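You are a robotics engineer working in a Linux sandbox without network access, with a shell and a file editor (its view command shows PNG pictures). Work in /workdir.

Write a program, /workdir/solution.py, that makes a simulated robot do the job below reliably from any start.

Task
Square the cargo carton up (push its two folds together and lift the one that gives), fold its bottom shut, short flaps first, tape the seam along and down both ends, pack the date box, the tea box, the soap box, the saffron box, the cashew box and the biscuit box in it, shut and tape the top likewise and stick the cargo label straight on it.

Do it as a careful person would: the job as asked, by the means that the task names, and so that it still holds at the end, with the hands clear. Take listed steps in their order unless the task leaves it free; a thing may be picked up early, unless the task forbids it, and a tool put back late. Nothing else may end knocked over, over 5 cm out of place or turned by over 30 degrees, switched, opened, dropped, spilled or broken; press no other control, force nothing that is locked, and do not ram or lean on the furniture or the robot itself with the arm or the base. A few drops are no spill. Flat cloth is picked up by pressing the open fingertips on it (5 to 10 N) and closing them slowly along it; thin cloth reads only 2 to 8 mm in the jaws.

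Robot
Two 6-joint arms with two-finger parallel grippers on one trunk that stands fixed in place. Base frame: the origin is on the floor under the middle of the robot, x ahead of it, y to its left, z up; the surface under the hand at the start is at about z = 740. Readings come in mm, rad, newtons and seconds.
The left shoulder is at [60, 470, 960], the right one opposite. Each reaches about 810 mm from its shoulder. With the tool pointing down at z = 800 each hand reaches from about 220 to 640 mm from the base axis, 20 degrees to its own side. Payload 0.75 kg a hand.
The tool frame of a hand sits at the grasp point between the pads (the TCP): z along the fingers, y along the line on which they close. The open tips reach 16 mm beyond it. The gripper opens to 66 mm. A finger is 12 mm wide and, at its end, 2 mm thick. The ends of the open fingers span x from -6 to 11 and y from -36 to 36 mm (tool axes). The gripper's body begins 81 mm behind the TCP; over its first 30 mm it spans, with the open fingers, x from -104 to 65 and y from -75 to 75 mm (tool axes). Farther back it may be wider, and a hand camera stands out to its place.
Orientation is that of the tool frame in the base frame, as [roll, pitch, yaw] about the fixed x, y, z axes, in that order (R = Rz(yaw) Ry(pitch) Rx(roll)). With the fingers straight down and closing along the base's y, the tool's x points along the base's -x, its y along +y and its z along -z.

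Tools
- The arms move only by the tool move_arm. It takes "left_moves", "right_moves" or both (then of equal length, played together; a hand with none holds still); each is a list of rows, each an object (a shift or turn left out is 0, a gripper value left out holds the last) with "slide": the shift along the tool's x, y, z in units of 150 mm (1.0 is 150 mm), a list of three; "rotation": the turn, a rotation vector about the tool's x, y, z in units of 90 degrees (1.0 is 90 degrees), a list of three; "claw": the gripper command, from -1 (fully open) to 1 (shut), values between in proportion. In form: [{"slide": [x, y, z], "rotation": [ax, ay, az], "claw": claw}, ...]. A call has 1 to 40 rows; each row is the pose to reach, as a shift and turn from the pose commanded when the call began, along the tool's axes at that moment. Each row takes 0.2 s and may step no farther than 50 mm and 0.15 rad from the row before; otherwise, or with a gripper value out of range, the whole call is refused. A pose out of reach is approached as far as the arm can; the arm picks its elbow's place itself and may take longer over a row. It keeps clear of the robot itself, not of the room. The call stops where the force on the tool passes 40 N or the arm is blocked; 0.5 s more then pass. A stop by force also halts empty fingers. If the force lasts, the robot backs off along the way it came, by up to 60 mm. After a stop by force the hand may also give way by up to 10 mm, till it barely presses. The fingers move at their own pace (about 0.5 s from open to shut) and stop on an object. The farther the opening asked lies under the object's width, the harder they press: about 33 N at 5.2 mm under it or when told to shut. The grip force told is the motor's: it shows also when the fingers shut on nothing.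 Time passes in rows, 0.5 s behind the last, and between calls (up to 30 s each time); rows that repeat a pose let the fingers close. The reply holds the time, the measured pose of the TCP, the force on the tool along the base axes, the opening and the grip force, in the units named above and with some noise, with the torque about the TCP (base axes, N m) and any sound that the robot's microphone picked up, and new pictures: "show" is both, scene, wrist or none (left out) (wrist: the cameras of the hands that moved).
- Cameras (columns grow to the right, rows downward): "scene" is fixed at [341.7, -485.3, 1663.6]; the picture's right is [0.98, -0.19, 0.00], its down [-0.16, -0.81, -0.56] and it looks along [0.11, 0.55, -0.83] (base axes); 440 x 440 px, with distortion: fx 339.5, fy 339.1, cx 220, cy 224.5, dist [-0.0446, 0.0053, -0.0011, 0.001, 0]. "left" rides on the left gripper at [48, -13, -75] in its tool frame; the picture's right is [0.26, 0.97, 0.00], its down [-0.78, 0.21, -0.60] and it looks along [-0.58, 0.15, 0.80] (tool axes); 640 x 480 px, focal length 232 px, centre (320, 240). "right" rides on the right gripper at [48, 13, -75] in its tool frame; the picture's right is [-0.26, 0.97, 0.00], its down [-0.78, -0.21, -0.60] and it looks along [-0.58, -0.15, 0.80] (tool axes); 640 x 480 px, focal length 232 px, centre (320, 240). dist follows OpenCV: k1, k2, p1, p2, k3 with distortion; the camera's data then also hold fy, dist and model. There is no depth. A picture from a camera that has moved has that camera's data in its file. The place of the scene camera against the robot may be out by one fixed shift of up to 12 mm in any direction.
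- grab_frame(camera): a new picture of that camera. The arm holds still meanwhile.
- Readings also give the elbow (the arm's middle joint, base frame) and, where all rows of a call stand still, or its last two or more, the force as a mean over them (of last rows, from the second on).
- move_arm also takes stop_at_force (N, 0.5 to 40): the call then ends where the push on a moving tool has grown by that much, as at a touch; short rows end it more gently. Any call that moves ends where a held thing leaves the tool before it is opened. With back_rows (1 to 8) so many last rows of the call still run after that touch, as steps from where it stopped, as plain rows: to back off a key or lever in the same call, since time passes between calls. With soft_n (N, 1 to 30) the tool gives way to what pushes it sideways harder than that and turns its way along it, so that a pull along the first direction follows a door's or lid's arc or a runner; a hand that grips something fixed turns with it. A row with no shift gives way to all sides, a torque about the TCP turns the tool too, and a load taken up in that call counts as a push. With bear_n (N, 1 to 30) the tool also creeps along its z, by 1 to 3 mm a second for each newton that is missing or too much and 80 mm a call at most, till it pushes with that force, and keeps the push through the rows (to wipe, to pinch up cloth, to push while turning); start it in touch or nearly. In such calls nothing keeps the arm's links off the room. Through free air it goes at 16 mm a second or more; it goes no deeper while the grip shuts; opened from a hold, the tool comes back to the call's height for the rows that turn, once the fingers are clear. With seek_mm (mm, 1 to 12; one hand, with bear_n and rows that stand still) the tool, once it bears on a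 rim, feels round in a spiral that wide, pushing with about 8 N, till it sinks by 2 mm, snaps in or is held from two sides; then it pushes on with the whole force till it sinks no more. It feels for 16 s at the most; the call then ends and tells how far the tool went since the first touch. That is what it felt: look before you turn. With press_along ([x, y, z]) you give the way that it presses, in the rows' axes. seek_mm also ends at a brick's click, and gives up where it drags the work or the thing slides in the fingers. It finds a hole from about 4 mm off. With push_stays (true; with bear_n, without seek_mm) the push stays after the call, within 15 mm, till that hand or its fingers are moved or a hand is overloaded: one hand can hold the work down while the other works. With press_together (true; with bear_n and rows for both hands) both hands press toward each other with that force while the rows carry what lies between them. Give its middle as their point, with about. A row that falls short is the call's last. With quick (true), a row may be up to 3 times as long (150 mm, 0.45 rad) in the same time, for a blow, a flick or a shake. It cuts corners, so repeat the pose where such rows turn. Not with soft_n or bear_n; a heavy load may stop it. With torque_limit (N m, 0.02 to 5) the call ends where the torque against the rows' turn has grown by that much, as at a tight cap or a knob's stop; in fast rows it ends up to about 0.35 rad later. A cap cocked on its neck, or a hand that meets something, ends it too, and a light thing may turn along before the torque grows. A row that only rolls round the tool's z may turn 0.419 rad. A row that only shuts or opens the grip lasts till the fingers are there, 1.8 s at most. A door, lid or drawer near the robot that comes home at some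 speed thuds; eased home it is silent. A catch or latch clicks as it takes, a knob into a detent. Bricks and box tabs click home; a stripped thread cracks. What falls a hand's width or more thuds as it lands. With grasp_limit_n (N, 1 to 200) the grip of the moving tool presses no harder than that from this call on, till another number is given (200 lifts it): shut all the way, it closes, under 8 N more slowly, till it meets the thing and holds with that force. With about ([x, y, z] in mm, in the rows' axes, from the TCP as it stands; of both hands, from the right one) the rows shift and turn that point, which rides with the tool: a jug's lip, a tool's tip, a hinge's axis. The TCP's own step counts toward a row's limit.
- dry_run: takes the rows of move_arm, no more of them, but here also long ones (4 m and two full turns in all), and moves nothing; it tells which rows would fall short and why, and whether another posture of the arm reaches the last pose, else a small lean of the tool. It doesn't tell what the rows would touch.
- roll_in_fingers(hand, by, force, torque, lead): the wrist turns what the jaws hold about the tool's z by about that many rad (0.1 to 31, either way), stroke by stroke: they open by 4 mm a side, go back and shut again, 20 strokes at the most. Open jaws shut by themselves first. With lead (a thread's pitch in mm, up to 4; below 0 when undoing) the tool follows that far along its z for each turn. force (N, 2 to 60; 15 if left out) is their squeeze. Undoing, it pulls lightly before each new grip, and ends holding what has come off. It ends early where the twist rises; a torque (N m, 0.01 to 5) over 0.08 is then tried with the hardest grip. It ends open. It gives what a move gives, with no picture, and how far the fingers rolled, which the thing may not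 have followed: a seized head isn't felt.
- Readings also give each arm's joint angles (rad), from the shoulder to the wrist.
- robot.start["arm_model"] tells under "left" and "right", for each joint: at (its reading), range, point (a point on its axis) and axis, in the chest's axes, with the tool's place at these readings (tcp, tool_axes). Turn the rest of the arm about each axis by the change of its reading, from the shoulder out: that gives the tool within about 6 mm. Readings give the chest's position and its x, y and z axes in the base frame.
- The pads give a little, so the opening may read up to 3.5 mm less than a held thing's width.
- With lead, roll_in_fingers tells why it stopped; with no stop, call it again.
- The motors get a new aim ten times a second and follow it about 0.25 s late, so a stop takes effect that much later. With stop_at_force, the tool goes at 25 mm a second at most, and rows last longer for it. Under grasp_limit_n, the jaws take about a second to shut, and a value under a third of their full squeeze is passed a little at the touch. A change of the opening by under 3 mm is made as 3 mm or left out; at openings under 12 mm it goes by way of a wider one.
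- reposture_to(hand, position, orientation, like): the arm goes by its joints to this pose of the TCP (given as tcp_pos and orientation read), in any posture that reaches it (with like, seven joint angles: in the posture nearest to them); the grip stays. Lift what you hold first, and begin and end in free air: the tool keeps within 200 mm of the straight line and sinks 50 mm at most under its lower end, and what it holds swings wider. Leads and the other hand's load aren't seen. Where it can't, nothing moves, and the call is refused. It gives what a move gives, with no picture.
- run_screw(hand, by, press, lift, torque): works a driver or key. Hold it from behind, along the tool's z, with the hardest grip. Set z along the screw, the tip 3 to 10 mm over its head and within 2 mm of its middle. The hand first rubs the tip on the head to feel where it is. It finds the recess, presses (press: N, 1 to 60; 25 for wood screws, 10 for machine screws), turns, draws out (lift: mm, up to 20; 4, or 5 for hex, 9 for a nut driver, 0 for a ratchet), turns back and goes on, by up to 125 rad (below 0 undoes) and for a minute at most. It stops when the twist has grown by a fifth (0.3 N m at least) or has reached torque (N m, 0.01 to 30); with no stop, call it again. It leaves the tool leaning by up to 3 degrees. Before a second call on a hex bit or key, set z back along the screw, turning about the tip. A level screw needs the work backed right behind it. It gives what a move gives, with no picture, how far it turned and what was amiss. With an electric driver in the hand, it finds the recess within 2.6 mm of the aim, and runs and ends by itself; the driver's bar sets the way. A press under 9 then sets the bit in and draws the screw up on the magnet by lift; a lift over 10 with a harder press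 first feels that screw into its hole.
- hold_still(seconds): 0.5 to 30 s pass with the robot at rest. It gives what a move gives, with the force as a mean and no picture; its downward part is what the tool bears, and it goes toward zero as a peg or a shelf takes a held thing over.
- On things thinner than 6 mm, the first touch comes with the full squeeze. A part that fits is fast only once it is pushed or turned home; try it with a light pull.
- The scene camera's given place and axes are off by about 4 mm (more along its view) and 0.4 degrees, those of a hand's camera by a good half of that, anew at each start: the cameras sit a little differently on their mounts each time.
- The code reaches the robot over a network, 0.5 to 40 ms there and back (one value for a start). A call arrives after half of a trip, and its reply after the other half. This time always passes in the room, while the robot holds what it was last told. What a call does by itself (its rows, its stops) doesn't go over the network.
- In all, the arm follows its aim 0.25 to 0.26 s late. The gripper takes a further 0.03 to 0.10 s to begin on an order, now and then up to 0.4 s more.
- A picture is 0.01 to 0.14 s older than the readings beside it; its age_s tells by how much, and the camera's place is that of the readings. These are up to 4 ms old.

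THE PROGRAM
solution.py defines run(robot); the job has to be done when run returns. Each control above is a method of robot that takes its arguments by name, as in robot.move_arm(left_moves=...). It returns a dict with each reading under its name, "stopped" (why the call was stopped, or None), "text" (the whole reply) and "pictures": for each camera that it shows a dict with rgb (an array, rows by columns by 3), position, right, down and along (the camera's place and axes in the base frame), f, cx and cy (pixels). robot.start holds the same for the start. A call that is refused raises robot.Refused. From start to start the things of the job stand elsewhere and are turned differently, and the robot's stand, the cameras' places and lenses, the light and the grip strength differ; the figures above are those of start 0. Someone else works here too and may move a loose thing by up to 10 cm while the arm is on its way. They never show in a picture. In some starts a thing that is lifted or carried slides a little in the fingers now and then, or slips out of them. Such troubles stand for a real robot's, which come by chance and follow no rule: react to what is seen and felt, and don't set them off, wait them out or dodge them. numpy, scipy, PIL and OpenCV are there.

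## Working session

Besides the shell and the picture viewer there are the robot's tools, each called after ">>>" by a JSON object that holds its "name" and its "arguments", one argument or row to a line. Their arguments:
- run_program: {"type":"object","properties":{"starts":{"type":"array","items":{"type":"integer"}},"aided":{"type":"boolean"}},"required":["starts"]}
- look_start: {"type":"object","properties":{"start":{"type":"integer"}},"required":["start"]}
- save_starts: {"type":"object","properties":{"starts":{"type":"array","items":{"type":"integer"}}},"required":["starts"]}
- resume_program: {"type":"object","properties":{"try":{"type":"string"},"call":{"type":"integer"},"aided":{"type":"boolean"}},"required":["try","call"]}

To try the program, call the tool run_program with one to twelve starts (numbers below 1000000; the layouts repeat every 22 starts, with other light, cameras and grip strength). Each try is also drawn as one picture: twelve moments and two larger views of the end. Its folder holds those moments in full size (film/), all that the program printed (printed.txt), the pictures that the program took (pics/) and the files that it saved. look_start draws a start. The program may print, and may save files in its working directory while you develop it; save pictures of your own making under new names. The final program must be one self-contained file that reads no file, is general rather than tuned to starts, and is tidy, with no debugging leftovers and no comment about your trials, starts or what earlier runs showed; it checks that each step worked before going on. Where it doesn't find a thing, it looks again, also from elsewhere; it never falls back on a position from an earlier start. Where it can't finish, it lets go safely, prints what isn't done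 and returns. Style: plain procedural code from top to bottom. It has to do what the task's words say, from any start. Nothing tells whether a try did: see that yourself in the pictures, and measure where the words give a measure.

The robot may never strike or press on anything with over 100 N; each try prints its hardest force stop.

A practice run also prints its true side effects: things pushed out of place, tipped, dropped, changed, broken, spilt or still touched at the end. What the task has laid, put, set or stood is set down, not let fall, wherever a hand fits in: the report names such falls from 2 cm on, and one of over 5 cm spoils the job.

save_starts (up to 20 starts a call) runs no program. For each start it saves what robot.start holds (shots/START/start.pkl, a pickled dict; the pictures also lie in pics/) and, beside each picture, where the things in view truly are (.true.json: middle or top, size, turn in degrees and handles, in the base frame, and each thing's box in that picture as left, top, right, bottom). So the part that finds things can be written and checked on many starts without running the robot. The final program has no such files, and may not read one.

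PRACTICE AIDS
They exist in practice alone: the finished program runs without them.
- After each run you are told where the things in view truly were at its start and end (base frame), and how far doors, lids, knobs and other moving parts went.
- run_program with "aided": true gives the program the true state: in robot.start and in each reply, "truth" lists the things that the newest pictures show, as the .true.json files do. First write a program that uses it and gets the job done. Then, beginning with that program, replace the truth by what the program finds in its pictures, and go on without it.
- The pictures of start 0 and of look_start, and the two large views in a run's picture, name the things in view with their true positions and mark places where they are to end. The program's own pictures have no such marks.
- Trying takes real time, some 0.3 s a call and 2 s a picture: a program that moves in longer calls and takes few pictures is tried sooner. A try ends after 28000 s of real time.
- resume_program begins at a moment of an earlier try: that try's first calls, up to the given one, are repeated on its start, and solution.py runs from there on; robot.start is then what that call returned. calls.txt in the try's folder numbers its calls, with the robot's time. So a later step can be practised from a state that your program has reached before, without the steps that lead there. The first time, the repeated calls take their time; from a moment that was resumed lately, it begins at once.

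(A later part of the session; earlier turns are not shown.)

```bash
cd /workdir; ls; ls runs | tail -15; wc -l src/p?.py; cat dev/b.sh; for n in 80 85 81 84 83; do echo == $n; grep -E 'DROP|NEED|locate gun|drag gun|tape ' runs/092_start$n/out.txt | cut -c1-200 | head -30; done
```

```text
__pycache__
dev
m1.png
m2.png
pics
runs
shots
solution.py
src
src_085
src_088
src_089
src_091
start0
v.png
091_start74
091_start75
091_start76
091_start77
091_start78
092_start79
092_start80
092_start81
092_start82
092_start83
092_start84
092_start85
092_start88
092_start89
092_start90
  498 src/p1.py
  362 src/p2.py
  204 src/p3.py
  211 src/p4.py
  136 src/p5.py
  237 src/p6.py
  179 src/p7.py
  120 src/p8.py
   36 src/p9.py
 1983 total
#!/bin/bash
# usage: b.sh 'SHOW={..};RESUME=(..);STOP=..' [extra files] : builds the dev solution
cd /workdir; o="$1"; shift
{ cat src/p?.py; cat dev/harness.py; echo "SHOW={};RESUME=None;STOP=None;EXP={}"; [ -f dev/probes.py ] && cat dev/probes.py; echo "$o"; for f in "$@"; do cat $f; done; } > solution.py
python3 -m py_compile solution.py
== 80
154 !! DROP lay_tape/travel/emulate:2124 16 32 [ 598.2 -279.6 1073.9]
154 NEED tape_seam/lay_tape/need:2025 the tape gun slipped
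170 locate gun [ 594.5 -423.   106.8] off inf err [18.6 10.6 -0.2] calls 9
178 tape False [0.0, 0.0, 0.0, 0.0, 0.03, 0.0, 0.02, 0.0, 0.0, 0.0, 0.0, 0.0, 0.0, 0.0]
178 drag gun [ 594.5 -423.   106.8] [ 661.5 -402.8  106.8]
181 locate gun [ 593.1 -421.6  106.6] off 2 err [16.8 11.9 -0.4] calls 0
187 locate gun [ 654.6 -404.1   87.4] off 21 err [20.9  4.5 -0.6] calls 0
187 drag gun [ 654.6 -404.1   87.4] [ 724.5 -407.3   87.4]
190 locate gun [ 653.1 -405.2   87.3] off 2 err [19.2  3.4 -0.7] calls 0
198 locate gun [ 716.5 -407.4   71.2] off 18 err [20.  -4.6 -0.8] calls 2
198 drag gun [ 716.5 -407.4   71.2] [ 782.8 -429.9   71.2]
203 locate gun [ 716.8 -406.6   71.3] off 1 err [20.5 -3.8 -0.7] calls 2
212 locate gun [ 709.4 -405.1   73.7] off 78 err [19.3 -1.8 -0.3] calls 2
212 drag gun [ 709.4 -405.1   73.7] [ 776.6 -424.7   73.7]
217 locate gun [ 709.2 -405.2   73.8] off 0 err [19.3 -2.  -0.2] calls 2
224 locate gun [ 772.  -424.6   58.3] off 16 err [ 7.4 -2.2 -5.7] calls 0
224 drag gun [ 772.  -424.6   58.3] [ 831.5 -461.4   58.3]
229 locate gun [ 772.2 -426.2   63.3] off 5 err [18.3 -7.1 -0.7] calls 2
236 locate gun [ 791.9 -431.    58.3] off 50 err [29.3 -9.6 -7.7] calls 0
236 drag gun [ 791.9 -431.    58.3] [ 851.4 -467.8   58.3]
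236 NEED travel/travel/need:2025 a pose is out of the right arm's reach
== 85
51 locate gun [ 644.9 -408.8   80.6] off inf err [10.6  4.8  0.6] calls 0
143 drag gun [ 644.9 -408.8   80.6] [ 624.9 -408.8   80.6]
146 locate gun [ 638.8 -408.5   81.1] off 6 err [5.6 5.2 1.1] calls 0
152 locate gun [ 617.8 -407.3   81.7] off 7 err [4.9 4.5 0.7] calls 0
152 drag gun [ 617.8 -407.3   81.7] [ 577.8 -387.3   81.7]
161 locate gun [ 591.7 -394.2   76.5] off 16 err [5.1 4.4 0.5] calls 0
164 locate gun [ 591.8 -394.4   76.9] off 0 err [6.2 4.2 0.9] calls 0
175 !! DROP lay_tape/travel/emulate:2124 19 29 [ 609.3 -317.8 1071. ]
175 NEED tape_seam/lay_tape/need:2025 the tape gun slipped
182 locate gun [ 641.4 -406.   129.8] off inf err [19.7 20.1  1.8] calls 0
190 tape False [0.0, 0.0, 0.0, 0.0, 0.0, 0.0, 0.0, 0.0, 0.0, 0.0, 0.0, 0.0, 0.0, 0.01]
190 drag gun [ 641.4 -406.   129.8] [ 695.2 -361.2  129.8]
193 locate gun [ 641.7 -402.2  128.7] off 4 err [18.5 22.1  0.7] calls 0
199 locate gun [ 695.1 -357.5  128.6] off 4 err [19.7 23.5  0.6] calls 0
199 drag gun [ 695.1 -357.5  128.6] [ 749.8 -313.8  128.6]
202 locate gun [ 694.8 -358.7  129.3] off 1 err [20.4 23.5  1.3] calls 0
217 locate gun [ 755.9 -317.8  130. ] off 7 err [27.4 24.7  3. ] calls 9
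217 drag gun [ 755.9 -317.8  130. ] [ 809.5 -272.8  130. ]
229 locate gun [ 755.7 -317.1  129.7] off 1 err [26.9 24.9  2.7] calls 9
236 locate gun [ 791.9 -298.1  146.2] off inf err [69.5 66.6 27.2] calls 0
236 drag gun [ 791.9 -298.1  146.2] [ 651.9 -378.1  146.2]
250 locate gun [ 767.8 -296.7  111.6] off inf err [ 1.3  8.  -1.4] calls 11
250 drag gun [ 767.8 -296.7  111.6] [ 707.8 -316.7  111.6]
280 locate gun [ 786.3 -289.8  120.8] off inf err [35.1 25.7  8.8] calls 27
280 drag gun [ 786.3 -289.8  120.8] [ 846.4 -253.9  120.8]
280 NEED travel/travel/need:2025 a pose is out of the right arm's reach
== 81
51 locate gun [ 525.6 -331.1   80.7] off inf err [6.9 5.9 0.7] calls 0
158 !! DROP lay_tape/travel/emulate:2124 23 29 [ 595.4 -284.3 1105.8]
158 NEED tape_seam/lay_tape/need:2025 the tape gun slipped
167 locate gun [ 674.2 -221.5  172.1] off 182 err [2.  0.1 0.1] calls 2
175 tape False [0.0, 0.0, 0.0, 0.0, 0.03, 0.0, 0.0, 0.0, 0.0, 0.0, 0.0, 0.0, 0.0, 0.0]
175 drag gun [ 674.2 -221.5  172.1] [ 534.2 -221.5  172.1]
180 locate gun [ 671.7 -221.1  172.6] off 3 err [-0.5  1.5  0.6] calls 2
189 locate gun [ 536.8 -221.   171.4] off 3 err [-0.3  1.   0.4] calls 2
189 drag gun [ 536.8 -221.   171.4] [ 536.8 -241.   171.4]
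194 locate gun [ 536.5 -221.2  171.5] off 0 err [-0.6  0.9  0.5] calls 2
203 locate gun [ 538.5 -241.2  178.4] off 7 err [-1.4  1.3  1.4] calls 2
203 drag gun [ 538.5 -241.2  178.4] [ 418.5 -321.2  178.4]
208 locate gun [ 538.4 -241.   178.4] off 0 err [-1.5  1.4  1.4] calls 2
215 locate gun [ 439.9 -319.7  153.8] off 33 err [1.1 2.3 0.8] calls 0
215 drag gun [ 439.9 -319.7  153.8] [ 439.9 -339.7  153.8]
224 drag gun [ 440.1 -337.5  153.4] [ 440.1 -337.5  117.4]
233 locate gun [ 445.7 -331.5  117.1] off 8 err [1.6 5.8 0.1] calls 0
238 locate gun [ 446.8 -334.2  117.3] off 3 err [3.1 3.5 0.3] calls 2
251 see lay_tape [366.3 -23.5 876.8] 141 skew 3 [88 54 88 56] moved 35 err [2.7 0.6 0.8] 1.7 true wall [87.8] tilt 90 bb53 fb53 lb89 rb89
257 see lay_tape [363.6 -28.7 876.8] 140 skew 4 [90 90 90 90] moved 6 err [-0.2  0.5  0.8] -0.4 true wall [87.7] tilt 90 bb90 fb90 lb90 rb89
284 locate gun [ 522.2 -339.6   81.6] off 6 err [6.5 3.4 0.6] calls 0
292 tape False [0.5, 0.0, 0.37, 0.74, 0.01, 0.14, 0.88, 0.27, 0.54, 0.9, 0.07, 0.0, 0.91, 0.9]
308 see lay_tape [366.9 -23.8 876.8] 140 skew 2 [90 90 90 90] moved 1 err [ 4.1 -1.4  0.8] 0.3 true wall [87.8] tilt 90 bb90 fb90 lb90
314 see lay_tape [367.  -31.  876.8] 140 skew 4 [90 90 90 90] moved 7 err [-0.9  1.2  0.8] 0.8 true wall [87.7] tilt 90 bb90 fb90 lb90
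349 tape False [0.48, 0.0, 0.32, 0.75, 0.0, 0.34, 0.88, 0.2, 0.51, 0.9, 0.03, 0.0, 0.91, 0.91]
364 see lay_tape [370.  -28.4 876.8] 140 skew 1 [90 90 90 90] moved 1 err [ 4.1 -1.   0.8] 0.2 true wall [87.8] tilt 90 bb90 fb90 lb90
370 see lay_tape [369.4 -35.8 876.8] 139 skew 4 [90 90 90 90] moved 7 err [-2.4  2.3  0.8] -0.5 true wall [87.8] tilt 90 bb90 fb90 lb90
397 locate gun [ 522.2 -335.9   81. ] off 3 err [6.3 3.1 1. ] calls 0
405 tape False [0.47, 0.0, 0.41, 0.74, 0.0, 0.37, 0.88, 0.24, 0.52, 0.91, 0.07, 0.0, 0.91, 0.91]
405 NEED tape_seam/need:2025 the tape is not all along the seam and down both ends
== 84
155 !! DROP lay_tape/travel/emulate:2124 25 27 [ 544.6 -187.7 1130.2]
155 NEED tape_seam/lay_tape/need:2025 the tape gun slipped
189 locate gun [ 587.7 -178.5  160.7] off inf err [12.   2.9 -9.3] calls 27
197 tape False [0.0, 0.0, 0.0, 0.0, 0.0, 0.0, 0.0, 0.01, 0.0, 0.0, 0.0, 0.0, 0.0, 0.0]
197 drag gun [ 587.7 -178.5  160.7] [ 610.9 -112.4  160.7]
227 locate gun [ 602.6 -183.5  169.4] off 18 err [27.9 17.3 -0.6] calls 27
227 drag gun [ 602.6 -183.5  169.4] [ 615.5 -114.7  169.4]
257 locate gun [ 602.5 -183.3  170.8] off 1 err [27.7 20.5  0.8] calls 27
291 locate gun [ 614.4 -121.   155.8] off 15 err [27.9 14.6 -1.2] calls 27
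291 drag gun [ 614.4 -121.   155.8] [643.2 -57.1 155.8]
321 locate gun [ 612.2 -120.2  156.2] off 2 err [25.8 16.3 -0.8] calls 27
355 locate gun [637.7 -56.6 146.9] off 10 err [33.5 29.1  9.9] calls 27
355 drag gun [637.7 -56.6 146.9] [675.9   2.1 146.9]
385 locate gun [636.4 -54.7 147.4] off 2 err [32.5 31.9 10.4] calls 27
420 locate gun [654.2 -71.2 131.6] off 78 err [59.6 59.7 21.6] calls 28
420 drag gun [654.2 -71.2 131.6] [706.5 -24.7 131.6]
450 NEED locate/locate/need:2025 the gun is nowhere to be seen
== 83
159 !! DROP lay_tape/travel/emulate:2124 15 29 [ 627.1 -320.9 1036.1]
159 NEED tape_seam/lay_tape/need:2025 the tape gun slipped
168 locate gun [ 574.9 -435.4  146.2] off inf err [26.5 44.8  0.2] calls 2
176 tape False [0.0, 0.0, 0.0, 0.0, 0.0, 0.0, 0.0, 0.0, 0.0, 0.0, 0.0, 0.0, 0.0, 0.0]
176 drag gun [ 574.9 -435.4  146.2] [ 574.9 -355.4  146.2]
188 locate gun [ 571.2 -457.3  141.8] off 23 err [31.8 45.  -0.2] calls 9
188 drag gun [ 571.2 -457.3  141.8] [ 571.2 -397.3  141.8]
200 locate gun [ 571.4 -458.8  140.5] off 2 err [32.7 42.8 -0.5] calls 9
216 locate gun [ 573.1 -402.7  142.6] off 6 err [32.6 46.2  0.6] calls 9
216 drag gun [ 573.1 -402.7  142.6] [ 593.1 -382.7  142.6]
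228 locate gun [ 573.  -402.6  142.7] off 0 err [32.5 46.4  0.7] calls 9
244 locate gun [ 591.1 -383.9  142.3] off 2 err [31.3 44.4  0.3] calls 9
244 drag gun [ 591.1 -383.9  142.3] [ 591.1 -383.9   91.3]
247 locate gun [ 591.4 -384.3  142.2] off 1 err [31.4 43.6  0.2] calls 0
262 locate gun [ 598.1 -396.6   87.6] off 15 err [57.3  1.2  0.6] calls 9
262 drag gun [ 598.1 -396.6   87.6] [ 618.1 -356.6   87.6]
274 locate gun [ 597.3 -396.8   87.5] off 1 err [56.3  0.9  0.5] calls 9
290 locate gun [ 615.7 -362.2   89.5] off 6 err [61.   0.4  2.5] calls 9
290 drag gun [ 615.7 -362.2   89.5] [ 635.7 -342.2   89.5]
302 locate gun [ 615.5 -362.3   89.3] off 0 err [60.6  0.2  2.3] calls 9
318 locate gun [ 635.5 -342.6   89.4] off 0 err [60.7  0.9  2.4] calls 9
318 drag gun [ 635.5 -342.6   89.4] [ 635.5 -322.6   89.4]
339 locate gun [ 635.9 -341.4   89.4] off 1 err [61.1  2.1  2.4] calls 18
355 locate gun [ 634.8 -324.2   89.1] off 2 err [61.3  1.2  2.1] calls 9
355 drag gun [ 634.8 -324.2   89.1] [ 634.8 -324.2   38.1]
367 locate gun [ 634.9 -324.3   89.1] off 0 err [61.4  1.1  2.1] calls 9
392 locate gun [ 630.1 -337.2   35.9] off 14 err [ 38.4 -41.1  -0.1] calls 18
414 locate gun [ 630.4 -337.1   36.1] off 0 err [ 39.  -41.2   0.1] calls 18
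440 see lay_tape [396.  -37.  876.8] 149 skew 2 [88 53 87 53] moved 2 err [ 1.1 -3.2  0.8] 0.8 true wall [87.8] tilt 90 bb53 fb53 lb89 rb89
446 see lay_tape [396.9 -40.  876.8] 149 skew 1 [90 90 90 90] moved 3 err [ 5.1 -4.9  0.8] 0.4 true wall [87.7] tilt 90 bb90 fb90 lb90 rb90
```

```bash
cd /workdir; cat src/p6.py
```

```text
# ---------------------------------------------------------------- taping

HANGING = tilted(0, 52, 180).T                             # the gun's axes in the tool, once it hangs in the jaws
ON_SEAM = np.array([[-1.0, 0, 0], [0, 0, 1], [0, 1, 0]])   # its axes in the carton's, with the handle level
GUN_BALLS = [(230, -35, 0, 28), (200, -10, 0, 35), (125, 26, 0, 60), (40, 0, 0, 20), (-50, 0, 0, 20)]
ON_EDGE = 1                                                # its number among the ways that the gun may lie
END, TAIL = 135.5, 52                                      # where the roller's middle is on an end wall; how far down it goes


def on_handle(x):
    """A point of the lying gun's handle, from the point of the table under its hub."""
    return GUN_LIES[LIE['gun']][0] @ ([x, 0, 0] - HUB) + 27 * UP


def gun_grasp(place, lift=0, back=0):
    return at(beside(place, *on_handle(35) + lift * UP), tilted(place[2], 42, 180), (0, 0, back))


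def rolling_over(place):
    """The poses that roll a gun which lies upside down about its hub till it tips, and the one that is clear of it then."""
    turns = [rz(place[2]) @ ry(np.interp(angle, [0, 60], [10, 32])) @ rx(angle) for angle in range(0, 131, 10)]
    poses = [at(beside(place, 0, 0, 64) + axes @ [-87, HUB[1], -6], axes @ HANGING.T) for axes in turns]
    return poses + [moved(poses[-1], -125 * poses[-1][1][:, 2])]


def gun_path(place):
    return [gun_grasp(place, 50, 40), gun_grasp(place)] + (rolling_over(place)[::2] if LIE['gun'] else [gun_grasp(place, 150)])


def gun_grasp_cost(place, margin=0):
    """How badly the gun's place suits the right arm, even if it should lie farther off by margin."""
    place = place + np.r_[margin * unit(place[:2] - SHOULDER['right'][:2]), 0]
    near_edge = max(0, SHOULDER['right'][1] - 30 - place[1])
    return lack_of_room('right', gun_path(place), 44, ('gun', 'table')) + crowding(blocks_of('gun', place), 15, 'gun') + near_edge


def slide_gun(goal):
    """One stroke towards a place: tip the gun over if it stands on edge, else drag its hub there, else swing its handle round."""
    place = PLACE['gun']
    if LIE['gun'] == ON_EDGE:
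        drag('gun', np.r_[beside(place, 0, -70, 0)[:2], place[2]], {'right': (0, 0, 105)}, 7, 24)
    elif norm(goal[:2] - place[:2]) > 18:
        drag('gun', np.r_[goal[:2], place[2]], {'right': (0, 0, 54)}, 10, 56)
    else:
        angle = np.clip(wrap(goal[2] - place[2]), -45, 45)
        side = math.copysign(1, angle)
        drag('gun', place + [0, 0, angle + 6 * side], {'right': on_handle(-35) + [0, 28 * side, 0]}, 0, 0)


def roll_gun_over(place):
    *arc, clear = rolling_over(place)
    carry('right', weight=3.0, lever=HANGING @ [65, -10, 0])
    glide('right', *arc, moved(arc[-1], -6 * UP), step=6)
    carry('right')
    grip('right', 66)
    glide('right', clear, step=6)
    draw_back('right')
    note_place('gun', place)
    locate('gun', 'right', shoot('scene', 'right'))


def see_gun():
    """Measure with the hand's own camera how the gun lies in the jaws. Tells whether it is there."""
    point, axes, _ = pose_of('right')

    def lie(values):
        own = turn(values[:3]) @ HANGING
        return own @ [-38, 0, 6] + values[3:], own

    def model(values):
        handle, own = lie(values)
        return [(point + axes @ (handle + own @ c), axes @ own @ R, half) for c, R, half in HANDLE + HUB_FACE]

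    views = shoot('right')
    GUN['values'] = fit(views, model, GUN.get('values', np.zeros(6)) * [0, 1, 0, 1, 0, 1], [1.5, 8, 1.5, 8, 1.5, 8], red_on_rest, (50, 25, 10, 4), 4.0)
    handle, own = lie(GUN['values'])
    GUN.update(roller=handle + own @ ROLLER, axes=own)
    carry('right', [(*(handle + own @ ball[:3]), ball[3]) for ball in GUN_BALLS], 4.0, handle + own @ [100, 10, 0], GUN['roller'])
    return gap_of('right') > 8 and agreement(views, model(GUN['values']), red_on_rest, 4.0) > 0.4


def take_gun():
    """Take the gun by its handle, after sliding or turning it if it lies too far off or the wrong way."""
    for _ in range(20):
        place = goal = PLACE['gun']
        if LIE['gun'] != ON_EDGE and gun_grasp_cost(place) > 6:
            goal = better_place('gun', place, lambda goal: gun_grasp_cost(goal, 15), range(-180, 180, 15))
        if LIE['gun'] == ON_EDGE or norm(goal - place):
            slide_gun(goal)
            continue
        if not come_over('gun', {'right': gun_path(place)}, 44):
            continue
        place = PLACE['gun']
        glide('right', gun_grasp(place, 22, 20), free=True)
        glide('right', gun_grasp(place, 4), step=8, free=True)
        settle('right')
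        grip('right', 0, grasp_limit_n=200)
        if gap_of('right') > 12 and LIE['gun']:
            roll_gun_over(place)
            continue
        if gap_of('right') > 12:
            ARM['right']['taken'] = aim_of('right')
            carry('right', [(0, 0, 0, 1)], 4.0, HANGING @ [65, 10, 0])
            glide('right', gun_grasp(place, 24), step=5)
            glide('right', gun_grasp(place, 150))
            GUN.clear()
            if see_gun():
                del ROOM['gun']
                return
            if gap_of('right') > 8:
                glide('right', gun_grasp(place, 4), step=8)
            carry('right')
        grip('right', 44)
        glide('right', moved(aim_of('right'), 20 * (UP - aim_of('right')[1][:, 2])), gun_grasp(place, 150, 40), free=True)
    need(False, 'the tape gun cannot be picked up')


def put_gun_down():
    """Lay the gun as near to its first place as the arm can take it up again, or find it if it falls. Tells whether it got there."""
    place = PLACE['gun at first']
    if gun_grasp_cost(place) > 6:
        place = better_place('gun', place, lambda goal: gun_grasp_cost(goal, 10), (0,))
    shift = GUN['roller'] - GUN['axes'] @ (ROLLER - [38, 0, -6])
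    down = [at(pose[0], pose[1], shift) for pose in (gun_grasp(place, lift) for lift in (120, 45, 4))]
    held = gap_of('right') > 8 and travel('right', *down) and glide('right', down[1])
    carry('right')
    if held:
        glide('right', down[2], step=5)
        grip('right', 44)
        glide('right', *[moved(down[2], lift * UP - back * down[2][1][:, 2]) for lift, back in ((21, 20), (86, 40))], free=True)
    else:
        grip('right', 44)
        wait(2)
    point, axes, _ = pose_of('right')
    note_place('gun', place if held else np.r_[(point + axes @ HANGING @ (HUB - [38, 0, -6]))[:2], heading(axes @ HANGING)])
    locate('gun', 'right', shoot('scene', 'right'))
    return norm(PLACE['gun'][:2] - place[:2]) < 100


def roller_pose(x, z, slope, along=0, down=0, y=0):
    """The gun with its roller at x, y, z from the middle of the top, pushing along the seam and down."""
    axes = CARTON['axes'] @ ry(-slope) @ ON_SEAM @ GUN['axes'].T
    return at(on_top(x, y, z), axes, GUN['roller'], CARTON['axes'] @ [along, 0, -down])


def roll(*points, step=6):
    need(glide('right', *[roller_pose(*point) for point in points], step=step), 'the tape gun was held up')
    point, axes, _ = pose_of('right')
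    return (point + axes @ GUN['roller'] - on_top(0, 0, 0)) @ CARTON['axes']


def across_seam(z, down=0):
    """The left hand's open fingertips on both long flaps."""
    return at(on_top(88, 0, z), lean(35, 0, 180), (4, 0, 16), -down * UP)


def beside_seam(z, down=0):
    return at(on_top(10, -58, z), lean(15, -32), TIP, -down * UP)


def lay_tape():
    """Roll up the far end, along the seam and down the near end while the left hand holds the carton."""
    whole = [(-165, 25, 78), (-150, -TAIL, 80), (-END, 20, 78), (0, 12, 78), (102, 12, 76), (104, 12, 38), (END, -TAIL, 38), (160, -76, 70)]
    travel('left', across_seam(75), across_seam(0), gap=66)
    need(travel('right', *[roller_pose(*point) for point in whole]) and see_gun(), 'the tape gun slipped')
    see_carton()
    glide('left', across_seam(50), free=True)
    glide('left', across_seam(42), across_seam(34, 14), across_seam(0, 20), across_seam(0, 24), step=6)
    need(missed('left') < 15, 'the long flaps cannot be pressed shut')
    note_carton(upper=(90,) * 4)
    glide('right', roller_pose(-160, -TAIL + 2, 80), roller_pose(-150, -TAIL, 80), step=8, free=True)
    see_carton()
    x = roll((-END, -TAIL, 80), (-END, -TAIL, 80, 8))[0]
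    need(abs(x + 130) < 16, 'the roller does not meet the far end')
    roll((x, -TAIL, 80, 8), (x, -5, 78, 8))
    roll((x, 2, 78, 8), (x, 12, 78, 4), (x + 3, 22, 78), (x + 26, 22, 78), step=4)
    need(see_gun(), 'the tape gun slipped')
    z = roll((x + 27, 14, 78), (x + 27, 14, 78, 0, 9))[2]
    need(abs(z - 13) < 12, 'the roller does not meet the top')
    roll((x + 35, z, 78, 3, 9), (15, z, 80, 3, 9))
    glide('left', across_seam(3), across_seam(20), at(on_top(150, -60, 70), across_seam(0)[1]), step=10, free=True)
    travel('left', moved(beside_seam(60), CARTON['axes'] @ [-20, -72, 0]), beside_seam(0), gap=0)
    need(see_gun(), 'the tape gun slipped')
    z = roll((102, z, 76, 3, 9), (104, z - 2, 38, 2, 8))[2]
    glide('left', beside_seam(30), beside_seam(0), beside_seam(0, 20), step=10)
    roll((114, z + 2, 38, 4, 7), step=3)
    roll((118, z + 2, 38, 4), (140, z, 39, 3), (141, z - 18, 39, 2), step=4)
    x = roll((END, z - 20, 38), (END, z - 20, 38, -9), step=3)[0]
    need(abs(x - 124) < 16, 'the roller does not meet the near end')
    roll((x, z - 12 - TAIL, 38, -9, 1), step=4)
    roll((x + 2, -TAIL, 48, -5), (x + 14, -60, 54, -2), (x + 20, -68, 58, -2), (x + 22, -74, 62, -2), (x + 24, -76, 70, -2), (x + 40, -74, 70))
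    roll((175, -20, 75))
    glide('left', beside_seam(2), beside_seam(30), moved(beside_seam(70), CARTON['axes'] @ [10, -72, 0]), step=10, free=True)
    park('left')


def tape_holds():
    """Whether the pictures show tape along the seam and down both ends."""
    views = look('left', on_top(250, -70, 110), on_top(100, 0, -10)) + look('right', on_top(-250, 70, 110), on_top(-100, 0, -10))
    see_carton()
    views += shoot('scene')
    strips = [(views, [on_top(x + dx, y, 0) for dx in range(0, 51, 10) for y in (-9, 9)]) for x in (-115, -55, 5, 65)]
    strips += [([view], [on_top(x, y, z) for z in (-12, -22, -32) for y in (-9, 0, 9)]) for view, x in zip(views, (123.5, -123.5))]
    return min(max(share_of([view], ('tape',), np.array(points)) for view in seen_in) for seen_in, points in strips) > 0.5


def tape_seam():
    taped = False
    for _ in range(4):
        take_gun()
        try:
            if not taped:
                lay_tape()
        except RuntimeError as trouble:
            print('Taping is broken off, as %s.' % trouble)
            for hand in HANDS:
                draw_back(hand)
            park('left')
        laid_down = put_gun_down()
        taped = tape_holds()
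        if taped and laid_down:
            return
    need(taped, 'the tape is not all along the seam and down both ends')


def return_gun():
    """Slide the gun back to where it lay at first, if it had to be pulled nearer."""
    def off():
        return 100 * LIE['gun'] + max(norm(beside(PLACE['gun'], *spot) - beside(home, *spot)) for spot in ((0, 0, 0), -HUB))

    home = PLACE['gun at first']
    for _ in range(8):
        if off() > 28:
            slide_gun(home)
    need(off() < 42, 'the tape gun is not back in its place')
```

```bash
cd /workdir; cat src/p3.py; sed -n 1,70p src/p4.py
```

```text
# ---------------------------------------------------------------- finding the things

# for each way that a thing may lie: what the pictures show of it, its colours and their least share, its masks and its headings
THINGS = {name: [(box_blocks(size), (name,), 0.14, on_table, range(0, 180, 10)) for size in ((a, b, c), (a, c, b))] for name, (a, b, c) in BOXES.items()}
THINGS['gun'] = [(gun_blocks(HANDLE + HUB_FACE), ('red',), 0.6, red_on_rest, range(0, 360, 10)),
                 (gun_blocks(HANDLE + ROLL + NOSE, 1), ('red', 'brown'), 0.4, gun_on_table, range(0, 360, 10)),
                 (gun_blocks(HANDLE + ROLL + NOSE + PLATE, 2), ('red', 'brown'), 0.14, on_table, range(0, 360, 10))]
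THINGS['label'] = [(LABEL, ('white',), 0.3, white_on_rest, range(-60, 61, 10))]
THINGS['leaflet'] = [(LEAFLET, ('white',), 0.14, white_on_table, range(-40, 41, 5))]
THINGS['carton'] = [(flat_blocks(FLAT_SKEW), ('brown',), 0.14, card_on_table, range(-50, 51, 3))]
STANCES = [(81, 3, 128, -67, 40, -98), (72, -4, 130, -58, 29, -105), (28, -10, 143, 85, 27, -39), (-36, -31, 149, 56, 89, 14),
           (31, -15, 147, 88, 26, 90), (-3, 34, 83, 58, 91, 129), (79, 29, 87, -48, 61, 64), (68, 10, 117, -54, 37, 63)]
HAND_DOUBT = [2, 1.5, 1.5, 4, 4, 4, 1.5, 1.5, 1.5, 0.2, 0.2, 0.2]
SCENE_DOUBT = [7, 7, 7, 0.3, 0.3, 0.3]


def beside(place, x, y, z):
    """A point given from a place on the table."""
    return np.array([place[0], place[1], TABLE]) + rz(place[2]) @ [x, y, z]


def blocks_of(name, place):
    lie = LIE.get(name, 0)
    if name == 'gun':
        return placed(gun_blocks(HANDLE + ROLL[::3] + NOSE, lie), place)
    return placed(THINGS[name][lie][0] + (FEEDER if name == 'label' else []), place)


def note_place(name, place):
    PLACE[name], ROOM[name] = np.array(place[:3], float), blocks_of(name, place)


def note_carton(**news):
    CARTON.update(news)
    ROOM['carton'] = carton_blocks(**CARTON)


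def calibrate():
    """Work out the offsets of joints and cameras from views of the flat carton."""
    def offsets(values):
        return {'left': values[3:15], 'right': values[15:27], 'scene': values[27:]}

    flat = blocks, _, _, masks, _ = THINGS['carton'][0]
    for hand in HANDS[::-1]:
        park(hand)
    for _ in range(3):
        views = shoot('scene')
        place = find(views, *flat)[1]
        for hand in HANDS:
            for stance in STANCES:
                play({hand: route(hand, np.array(stance, float), 66)}, {hand: 66}, free=True)
                views += shoot(hand)
            park(hand)
        if norm(find(shoot('scene'), *flat, place)[1] - place) > 4:
            continue
        values = fit(views, lambda v: placed(blocks, v), np.r_[place, np.zeros(30)], [30, 30, 6] + 2 * HAND_DOUBT + SCENE_DOUBT,
                     masks, (60, 40, 25, 10, 4, 3), 12.0, lambda v: [camera(view, offsets(v)) for view in views])
        CAL.update(offsets(values))
        for hand in HANDS:
            resync(hand)
        if all(agreement([view for view in views if view['name'] == name], placed(blocks, values), masks) > 0.75 for name in CAL):
            note_place('carton', values)
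            return
    need(False, 'the views of the flat carton do not agree')


def sweep(hand, variant=0):
    """Views of the hand's half of the table."""
    views = []
    for x in (260, 440, 620):
        spot = np.array([x, -MIRROR[hand] * (380, 200, 520)[variant], TABLE])
        views += look(hand, spot + [(320 - x) * 0.6, 0, 340], spot, (0, 1, 0))
    return views


def look_at(hand, name, place):
    """A near view of a thing from above."""
    spot = np.mean([c for c, _, _ in blocks_of(name, place)[:2]], 0)
    towards = (SHOULDER[hand] - spot) * [0.2, 0.2, 0]
    return look(hand, spot + towards + (260 if name == 'gun' else 210) * UP, spot, rz(place[2])[:, 0])


def recognise(name, views, near):
    """Score, place and lie of a thing in the views."""
    others = [b for other in THINGS if other != name for b in ROOM.get(other, ())]
    best = find(views, *THINGS[name][0], near, others) + (0,)
    for lie in range(1, len(THINGS[name])):
        if best[0] < 0.8:
            score, place = find(views, *THINGS[name][lie], near, others)
            best = max(best, (score - 0.05, place, lie), key=lambda x: x[0])
    return best


def locate(name, hand, views=()):
    """Find a thing in the views, or else in new ones from nearer and from elsewhere. Tells how far it was off."""
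    known, lay = PLACE.get(name), LIE.get(name, 0)
    finds = [recognise(name, views, known)]
    for attempt in range(6):
        score, place, LIE[name] = finds[-1]
        if score > 0.6:
            break
        views = sweep(hand, attempt // 2) + shoot('scene') if attempt % 2 else look_at(hand, name, place)
        finds.append(recognise(name, views, known if attempt % 2 else place))
    score, place, LIE[name] = max(finds, key=lambda x: x[0])
    need(score > 0.42, 'the %s is nowhere to be seen' % name)
    if known is not None:
        place[2] = known[2] + wrap(place[2] - known[2], 180 if name in BOXES else 360)
    note_place(name, place)
    return np.inf if known is None or LIE[name] != lay else norm(place - known)


def come_over(name, paths, gap):
    """Bring the hands to the starts of their paths and look again. Tells whether the thing still lies where it was."""
    for hand, path in paths.items():
        travel(hand, *path, gap=gap)
    hover = aim_of(hand)
    if locate(name, hand, shoot('scene', *paths)) > 13:
        return False
    PLACE.setdefault(name + ' at first', PLACE[name])
    if aim_of(hand) is not hover:
        travel(hand, *path, gap=gap)
    return missed(hand) < 15


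def survey():
    for hand in HANDS:
        ARM[hand] = {}
        carry(hand)
        resync(hand)
    ROOM['table'] = [block((700, 0, TABLE - 20), np.eye(3), (500, 900, 20))]
    ROOM['unseen'] = [block((700, 0, TABLE), np.eye(3), (500, 900, 80))]
    ROOM['leaflet'] = [block((900, 0, TABLE), np.eye(3), (240, 340, 270))]
    calibrate()
    views = sweep('left') + sweep('right') + shoot('scene')
    score, place = find(views, *THINGS['leaflet'][0])
    if score > 0.35:
        note_place('leaflet', place)
    for name in ('gun', 'label'):
        locate(name, 'right', views)
    park('right')
    for name in BOXES:
        locate(name, 'left', views)
    del ROOM['unseen']


def see_carton(lies=False):
    """Bring the carton's place and skew up to date, searching for it if need be. Tells the angles of the upper flaps."""
    old = dict(CARTON)

    def state(values):
        if lies:
            return dict(old, **dict(zip(('middle', 'axes', 'skew'), lying(*values[:4]))))
        return dict(old, middle=np.r_[values[:2], old['middle'][2]], axes=rz(values[2]), skew=values[3], upper=values[4:])

    def model(values):
        return carton_blocks(**state(values))

    braced = max(old['upper'][0], old['upper'][2], *old['lower']) > 75
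    if lies:
        guess, doubt = np.r_[PLACE['carton'], old['skew']], [20, 20, 6, 20]
    else:
        guess = np.r_[old['middle'][:2], heading(old['axes']), 0 if braced else old['skew'], old['upper']]
        doubt = [20, 20, 6, 1.5 if braced else 6] + [8 if angle < 80 else 1 for angle in old['upper']]

    def fitted(skew=None):
        start = guess.copy()
        if skew is not None:
            start[3] = skew
            shape = [(c - TABLE * UP, R, half) for c, R, half in model(np.r_[0, 0, 0, start[3:]])]
            start[:3] = search(views, shape, lambda view: colour(view, 'brown') - colour(view, 'table'),
                               guess[2] + np.arange(-48, 49, 6), guess[:2], (160, 160))
        values = fit(views, model, start, doubt, card_in_room, (20, 10, 5, 3))
        return agreement(views, model(values), card_in_room), values

    views = [without_loads(view) for view in shoot('scene', *HANDS)]
    for attempt in range(3):
        score, values = fitted()
        if score < 0.75:
            score, values = max([(score, values)] + [fitted(skew) for skew in ((0, 30, 60, FLAT_SKEW) if lies else (guess[3],))], key=lambda x: x[0])
        if score > 0.62:
            PLACE['carton'] = values[:3]
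            note_carton(**dict(state(values), upper=old['upper']))
            return values[4:]
        for hand in HANDS:
            if attempt < 2 and not len(ARM[hand]['held']) and not norm(aim_of(hand)[2]):
                views += map(without_loads, look(hand, old['middle'] + [-100 * attempt, -220 * MIRROR[hand], 300], old['middle']))
    need(False, 'the carton is not to be seen as it should be')


def lack_of_room(hand, poses, gap, without=(), wanted=12):
    """How badly the poses suit an arm: zero if it follows them at ease and keeps clear of the room."""
    run = best_run(hand, poses)[1]
    if run is None:
        return 1000.0
    stretch = max(norm(turn_of(pose[1].T @ eased(hand, pose)[1])) for pose in poses)
    return strain(run) + 2 * stretch + sum(max(0, wanted - room_for(hand, q, gap, without + HANDS)) for q in run)


def crowding(blocks, wanted=15, own='carton'):
    """By how much the blocks of a thing come too near to the other things."""
    others = BEAM + [b for name, thing in ROOM.items() if name not in (own, 'table') for b in thing]
    return max(0, wanted - min(distances(points_of(blocks, (-1, 1), 3), others).min(), distances(points_of(others, (-1, 1), 3), blocks).min()))


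# ---------------------------------------------------------------- squaring the carton and standing it up

ON_FLAPS, ON_BOTTOM = TABLE + 136.8, TABLE + 52.5   # the height of the carton's middle
WORK_PLACE, PACK_PLACE = (399, -40, 146), (398, 10, 90)


def drag(name, goal, spots, force, gap=66):
    """Slide a thing over the table; spots tells where each hand's fingertips press on it or, with no force, push at it."""
    start = PLACE[name]

    def press(hand, slant, share, lift=0, push=0):
        way = beside(start, *spots[hand]) - SHOULDER[hand]
        place = start + (goal - start) * share
        axes = tilted(atan2(way[1], way[0]) + (place[2] - start[2]) / 2 + slant[1], slant[0])
        pull = unit(beside(goal, *spots[hand]) - beside(start, *spots[hand])) * min(share, 0.4)
        return at(beside(place, *spots[hand]) + lift * UP, axes, TIP, push * (pull - UP))

    def cost(hand, slant):
        poses = [press(hand, slant, 0, 50)] + [press(hand, slant, share) for share in (0, 0.25, 0.5, 0.75, 1)]
        return slant[0] / 50 + abs(slant[1]) / 10 + lack_of_room(hand, poses, gap, (name, 'table'))

    slants = {hand: min([(tilt, swing) for tilt in range(10, 71, 5) for swing in (0, -20, 20)], key=lambda s: cost(hand, s)) for hand in spots}

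    def station(*where):
        return {hand: press(hand, slants[hand], *where) for hand in spots}

    if not come_over(name, {hand: [station(0, 50)[hand], station(0)[hand], station(1)[hand]] for hand in spots}, gap):
        return
    glide_both([station(0, 12)], free=True)
    glide_both([station(0), station(0, 0, force)], step=5)
    glide_both([station(0.5, 0, force), station(1, 0, force), station(1), station(1, 12)], step=8)
    glide_both([station(1, 70)], step=20, free=True)
    note_place(name, goal)
    locate(name, list(spots)[-1], shoot('scene', *spots))


def better_place(name, near, cost, turns):
    """The place, not far from near and with a clear way from there, at which a thing costs least to take."""
    def total(goal):
        return cost(goal) + abs(goal[2] - near[2]) / 10 + 2 * sum(crowding(blocks_of(name, near + (goal - near) * share), 4, name) for share in (0.3, 0.6, 1))

    return cheapest([near + [x, y, angle] for x in range(-200, 101, 20) for y in range(-120, 121, 20) for angle in turns], near, total, 25)


def left_fold(place, y, z, push=NO_PUSH, tilt=28):
    """Shut fingertips beside the lying carton's left fold."""
    return at(beside(place, 0, 125 + y, z), tilted(place[2] - 90, tilt, -90), TIP, rz(place[2]) @ push)


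def right_fold(place, angle, y=0, z=0, push=NO_PUSH):
    """Shut fingertips in the right fold when its wall has risen by angle."""
    point = beside(place, 0, y - 120 - 170 * cos(angle), z + 1.5 + 170 * sin(angle))
    return at(point, tilted(place[2] + 90, np.interp(angle, [0, 90, 140], [26, 42, 36]), 90), TIP, rz(place[2]) @ push)


def pinch(middle, axes, skew, back=0):
    """The left hand's hold on the long bottom flap of side 3."""
    return at(middle + axes @ (side_of(skew, 3)[0] + 112 * UP), axes @ frame((-sin(18), 0, -cos(18)), (1, 0, 0)), (2, 0, back))


def in_the_middle(place):
    """Where the open carton gets to when it is pushed sideways to the middle of the table."""
    return np.r_[beside(place, 0, min(0, 10 - place[1]), 0)[:2], place[2]]


def squaring_cost(place):
    middle = in_the_middle(place)
    arc = [right_fold(place, 0, -16), right_fold(place, 45), right_fold(place, 88), right_fold(middle, 88), right_fold(middle, 138)]
    cost = crowding(placed(flat_blocks(FLAT_SKEW), place), 10) + crowding(placed(flat_blocks(-45), middle), 10)
    cost += lack_of_room('left', [left_fold(place, 3, 0), left_fold(place, -15, 52, tilt=50)], 0, ('carton', 'table')) + lack_of_room('right', arc, 0, ('carton', 'table'))
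```

```bash
cd /workdir; grep -n "def locate" -A22 dev/harness.py | head -60; ls runs/092_start80 runs/092_start80/film; tail -12 runs/092_start80/out.txt | cut -c1-250; cat dev/v.py | head -30
```

```text
runs/092_start80:
calls.txt
film
film.png
log.pkl
out.txt
pics
printed.txt
solution.py

runs/092_start80/film:
00_0s.png
01_40s.png
02_92s.png
03_122s.png
04_179s.png
05_221s.png
06_304s.png
07_374s.png
08_413s.png
09_454s.png
10_520s.png
11_578s.png
198 drag gun [ 716.5 -407.4   71.2] [ 782.8 -429.9   71.2]
203 locate gun [ 716.8 -406.6   71.3] off 1 err [20.5 -3.8 -0.7] calls 2
212 locate gun [ 709.4 -405.1   73.7] off 78 err [19.3 -1.8 -0.3] calls 2
212 drag gun [ 709.4 -405.1   73.7] [ 776.6 -424.7   73.7]
217 locate gun [ 709.2 -405.2   73.8] off 0 err [19.3 -2.  -0.2] calls 2
224 locate gun [ 772.  -424.6   58.3] off 16 err [ 7.4 -2.2 -5.7] calls 0
224 drag gun [ 772.  -424.6   58.3] [ 831.5 -461.4   58.3]
229 locate gun [ 772.2 -426.2   63.3] off 5 err [18.3 -7.1 -0.7] calls 2
236 locate gun [ 791.9 -431.    58.3] off 50 err [29.3 -9.6 -7.7] calls 0
236 drag gun [ 791.9 -431.    58.3] [ 851.4 -467.8   58.3]
236 NEED travel/travel/need:2025 a pose is out of the right arm's reach
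242 == end 578 s, cpu 155
# v.py run start n0 n1 : per-call table
import sys; exec(open('/workdir/dev/lib.py').read())
r,s=sys.argv[1],sys.argv[2]; L=load(r,s); n0,n1=int(sys.argv[3]),int(sys.argv[4]); old={}
f=lambda v:'(%s)'%' '.join('%.0f'%x for x in v)
for e in L:
    if not n0<=e['n']<=n1: continue
    CAL.update(e['cal']); LINK['reply']=e; o=[]
    for h in e['moved']:
        o.append('%s%s F%s g%.0f'%(h[0].upper(),f(pose_of(h)[0]-NEXT[h][0]) if (NEXT:=next((x['aim'] for x in L if x['n']==e['n']),None)) and NEXT.get(h) else '',f(e[h+'_wrist_force']),e[h+'_finger_gap']))
    for t in e.get('truth',[]):
        n=t['name']; k=None
        if n=='cargo carton': k,v='C','%s y%.0f t%.0f'%(f(t['centre']),t['yaw'],t['tilt'])
        elif n.endswith('wall'): k,v='w','%.0f'%(t['now'] if 'back' not in n else 180-t['now'])
        elif n.endswith('flap'): k,v=''.join(w[0] for w in n.split()[2:4]),'%.0f'%t['now']
        elif len(sys.argv)>5 and any(x in n for x in sys.argv[5].split(',')): k,v=n[:9],'%s y%.0f t%.0f'%(f(t.get('centre',t.get('top'))),t['yaw'],t.get('tilt',0))
        if k and old.get(k,'0')!=v.replace('-0','0'): o.append(k+'='+v); old[k]=v.replace('-0','0')
    if o: print(e['n'],e['tag'].split('/')[-1],*o)
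```

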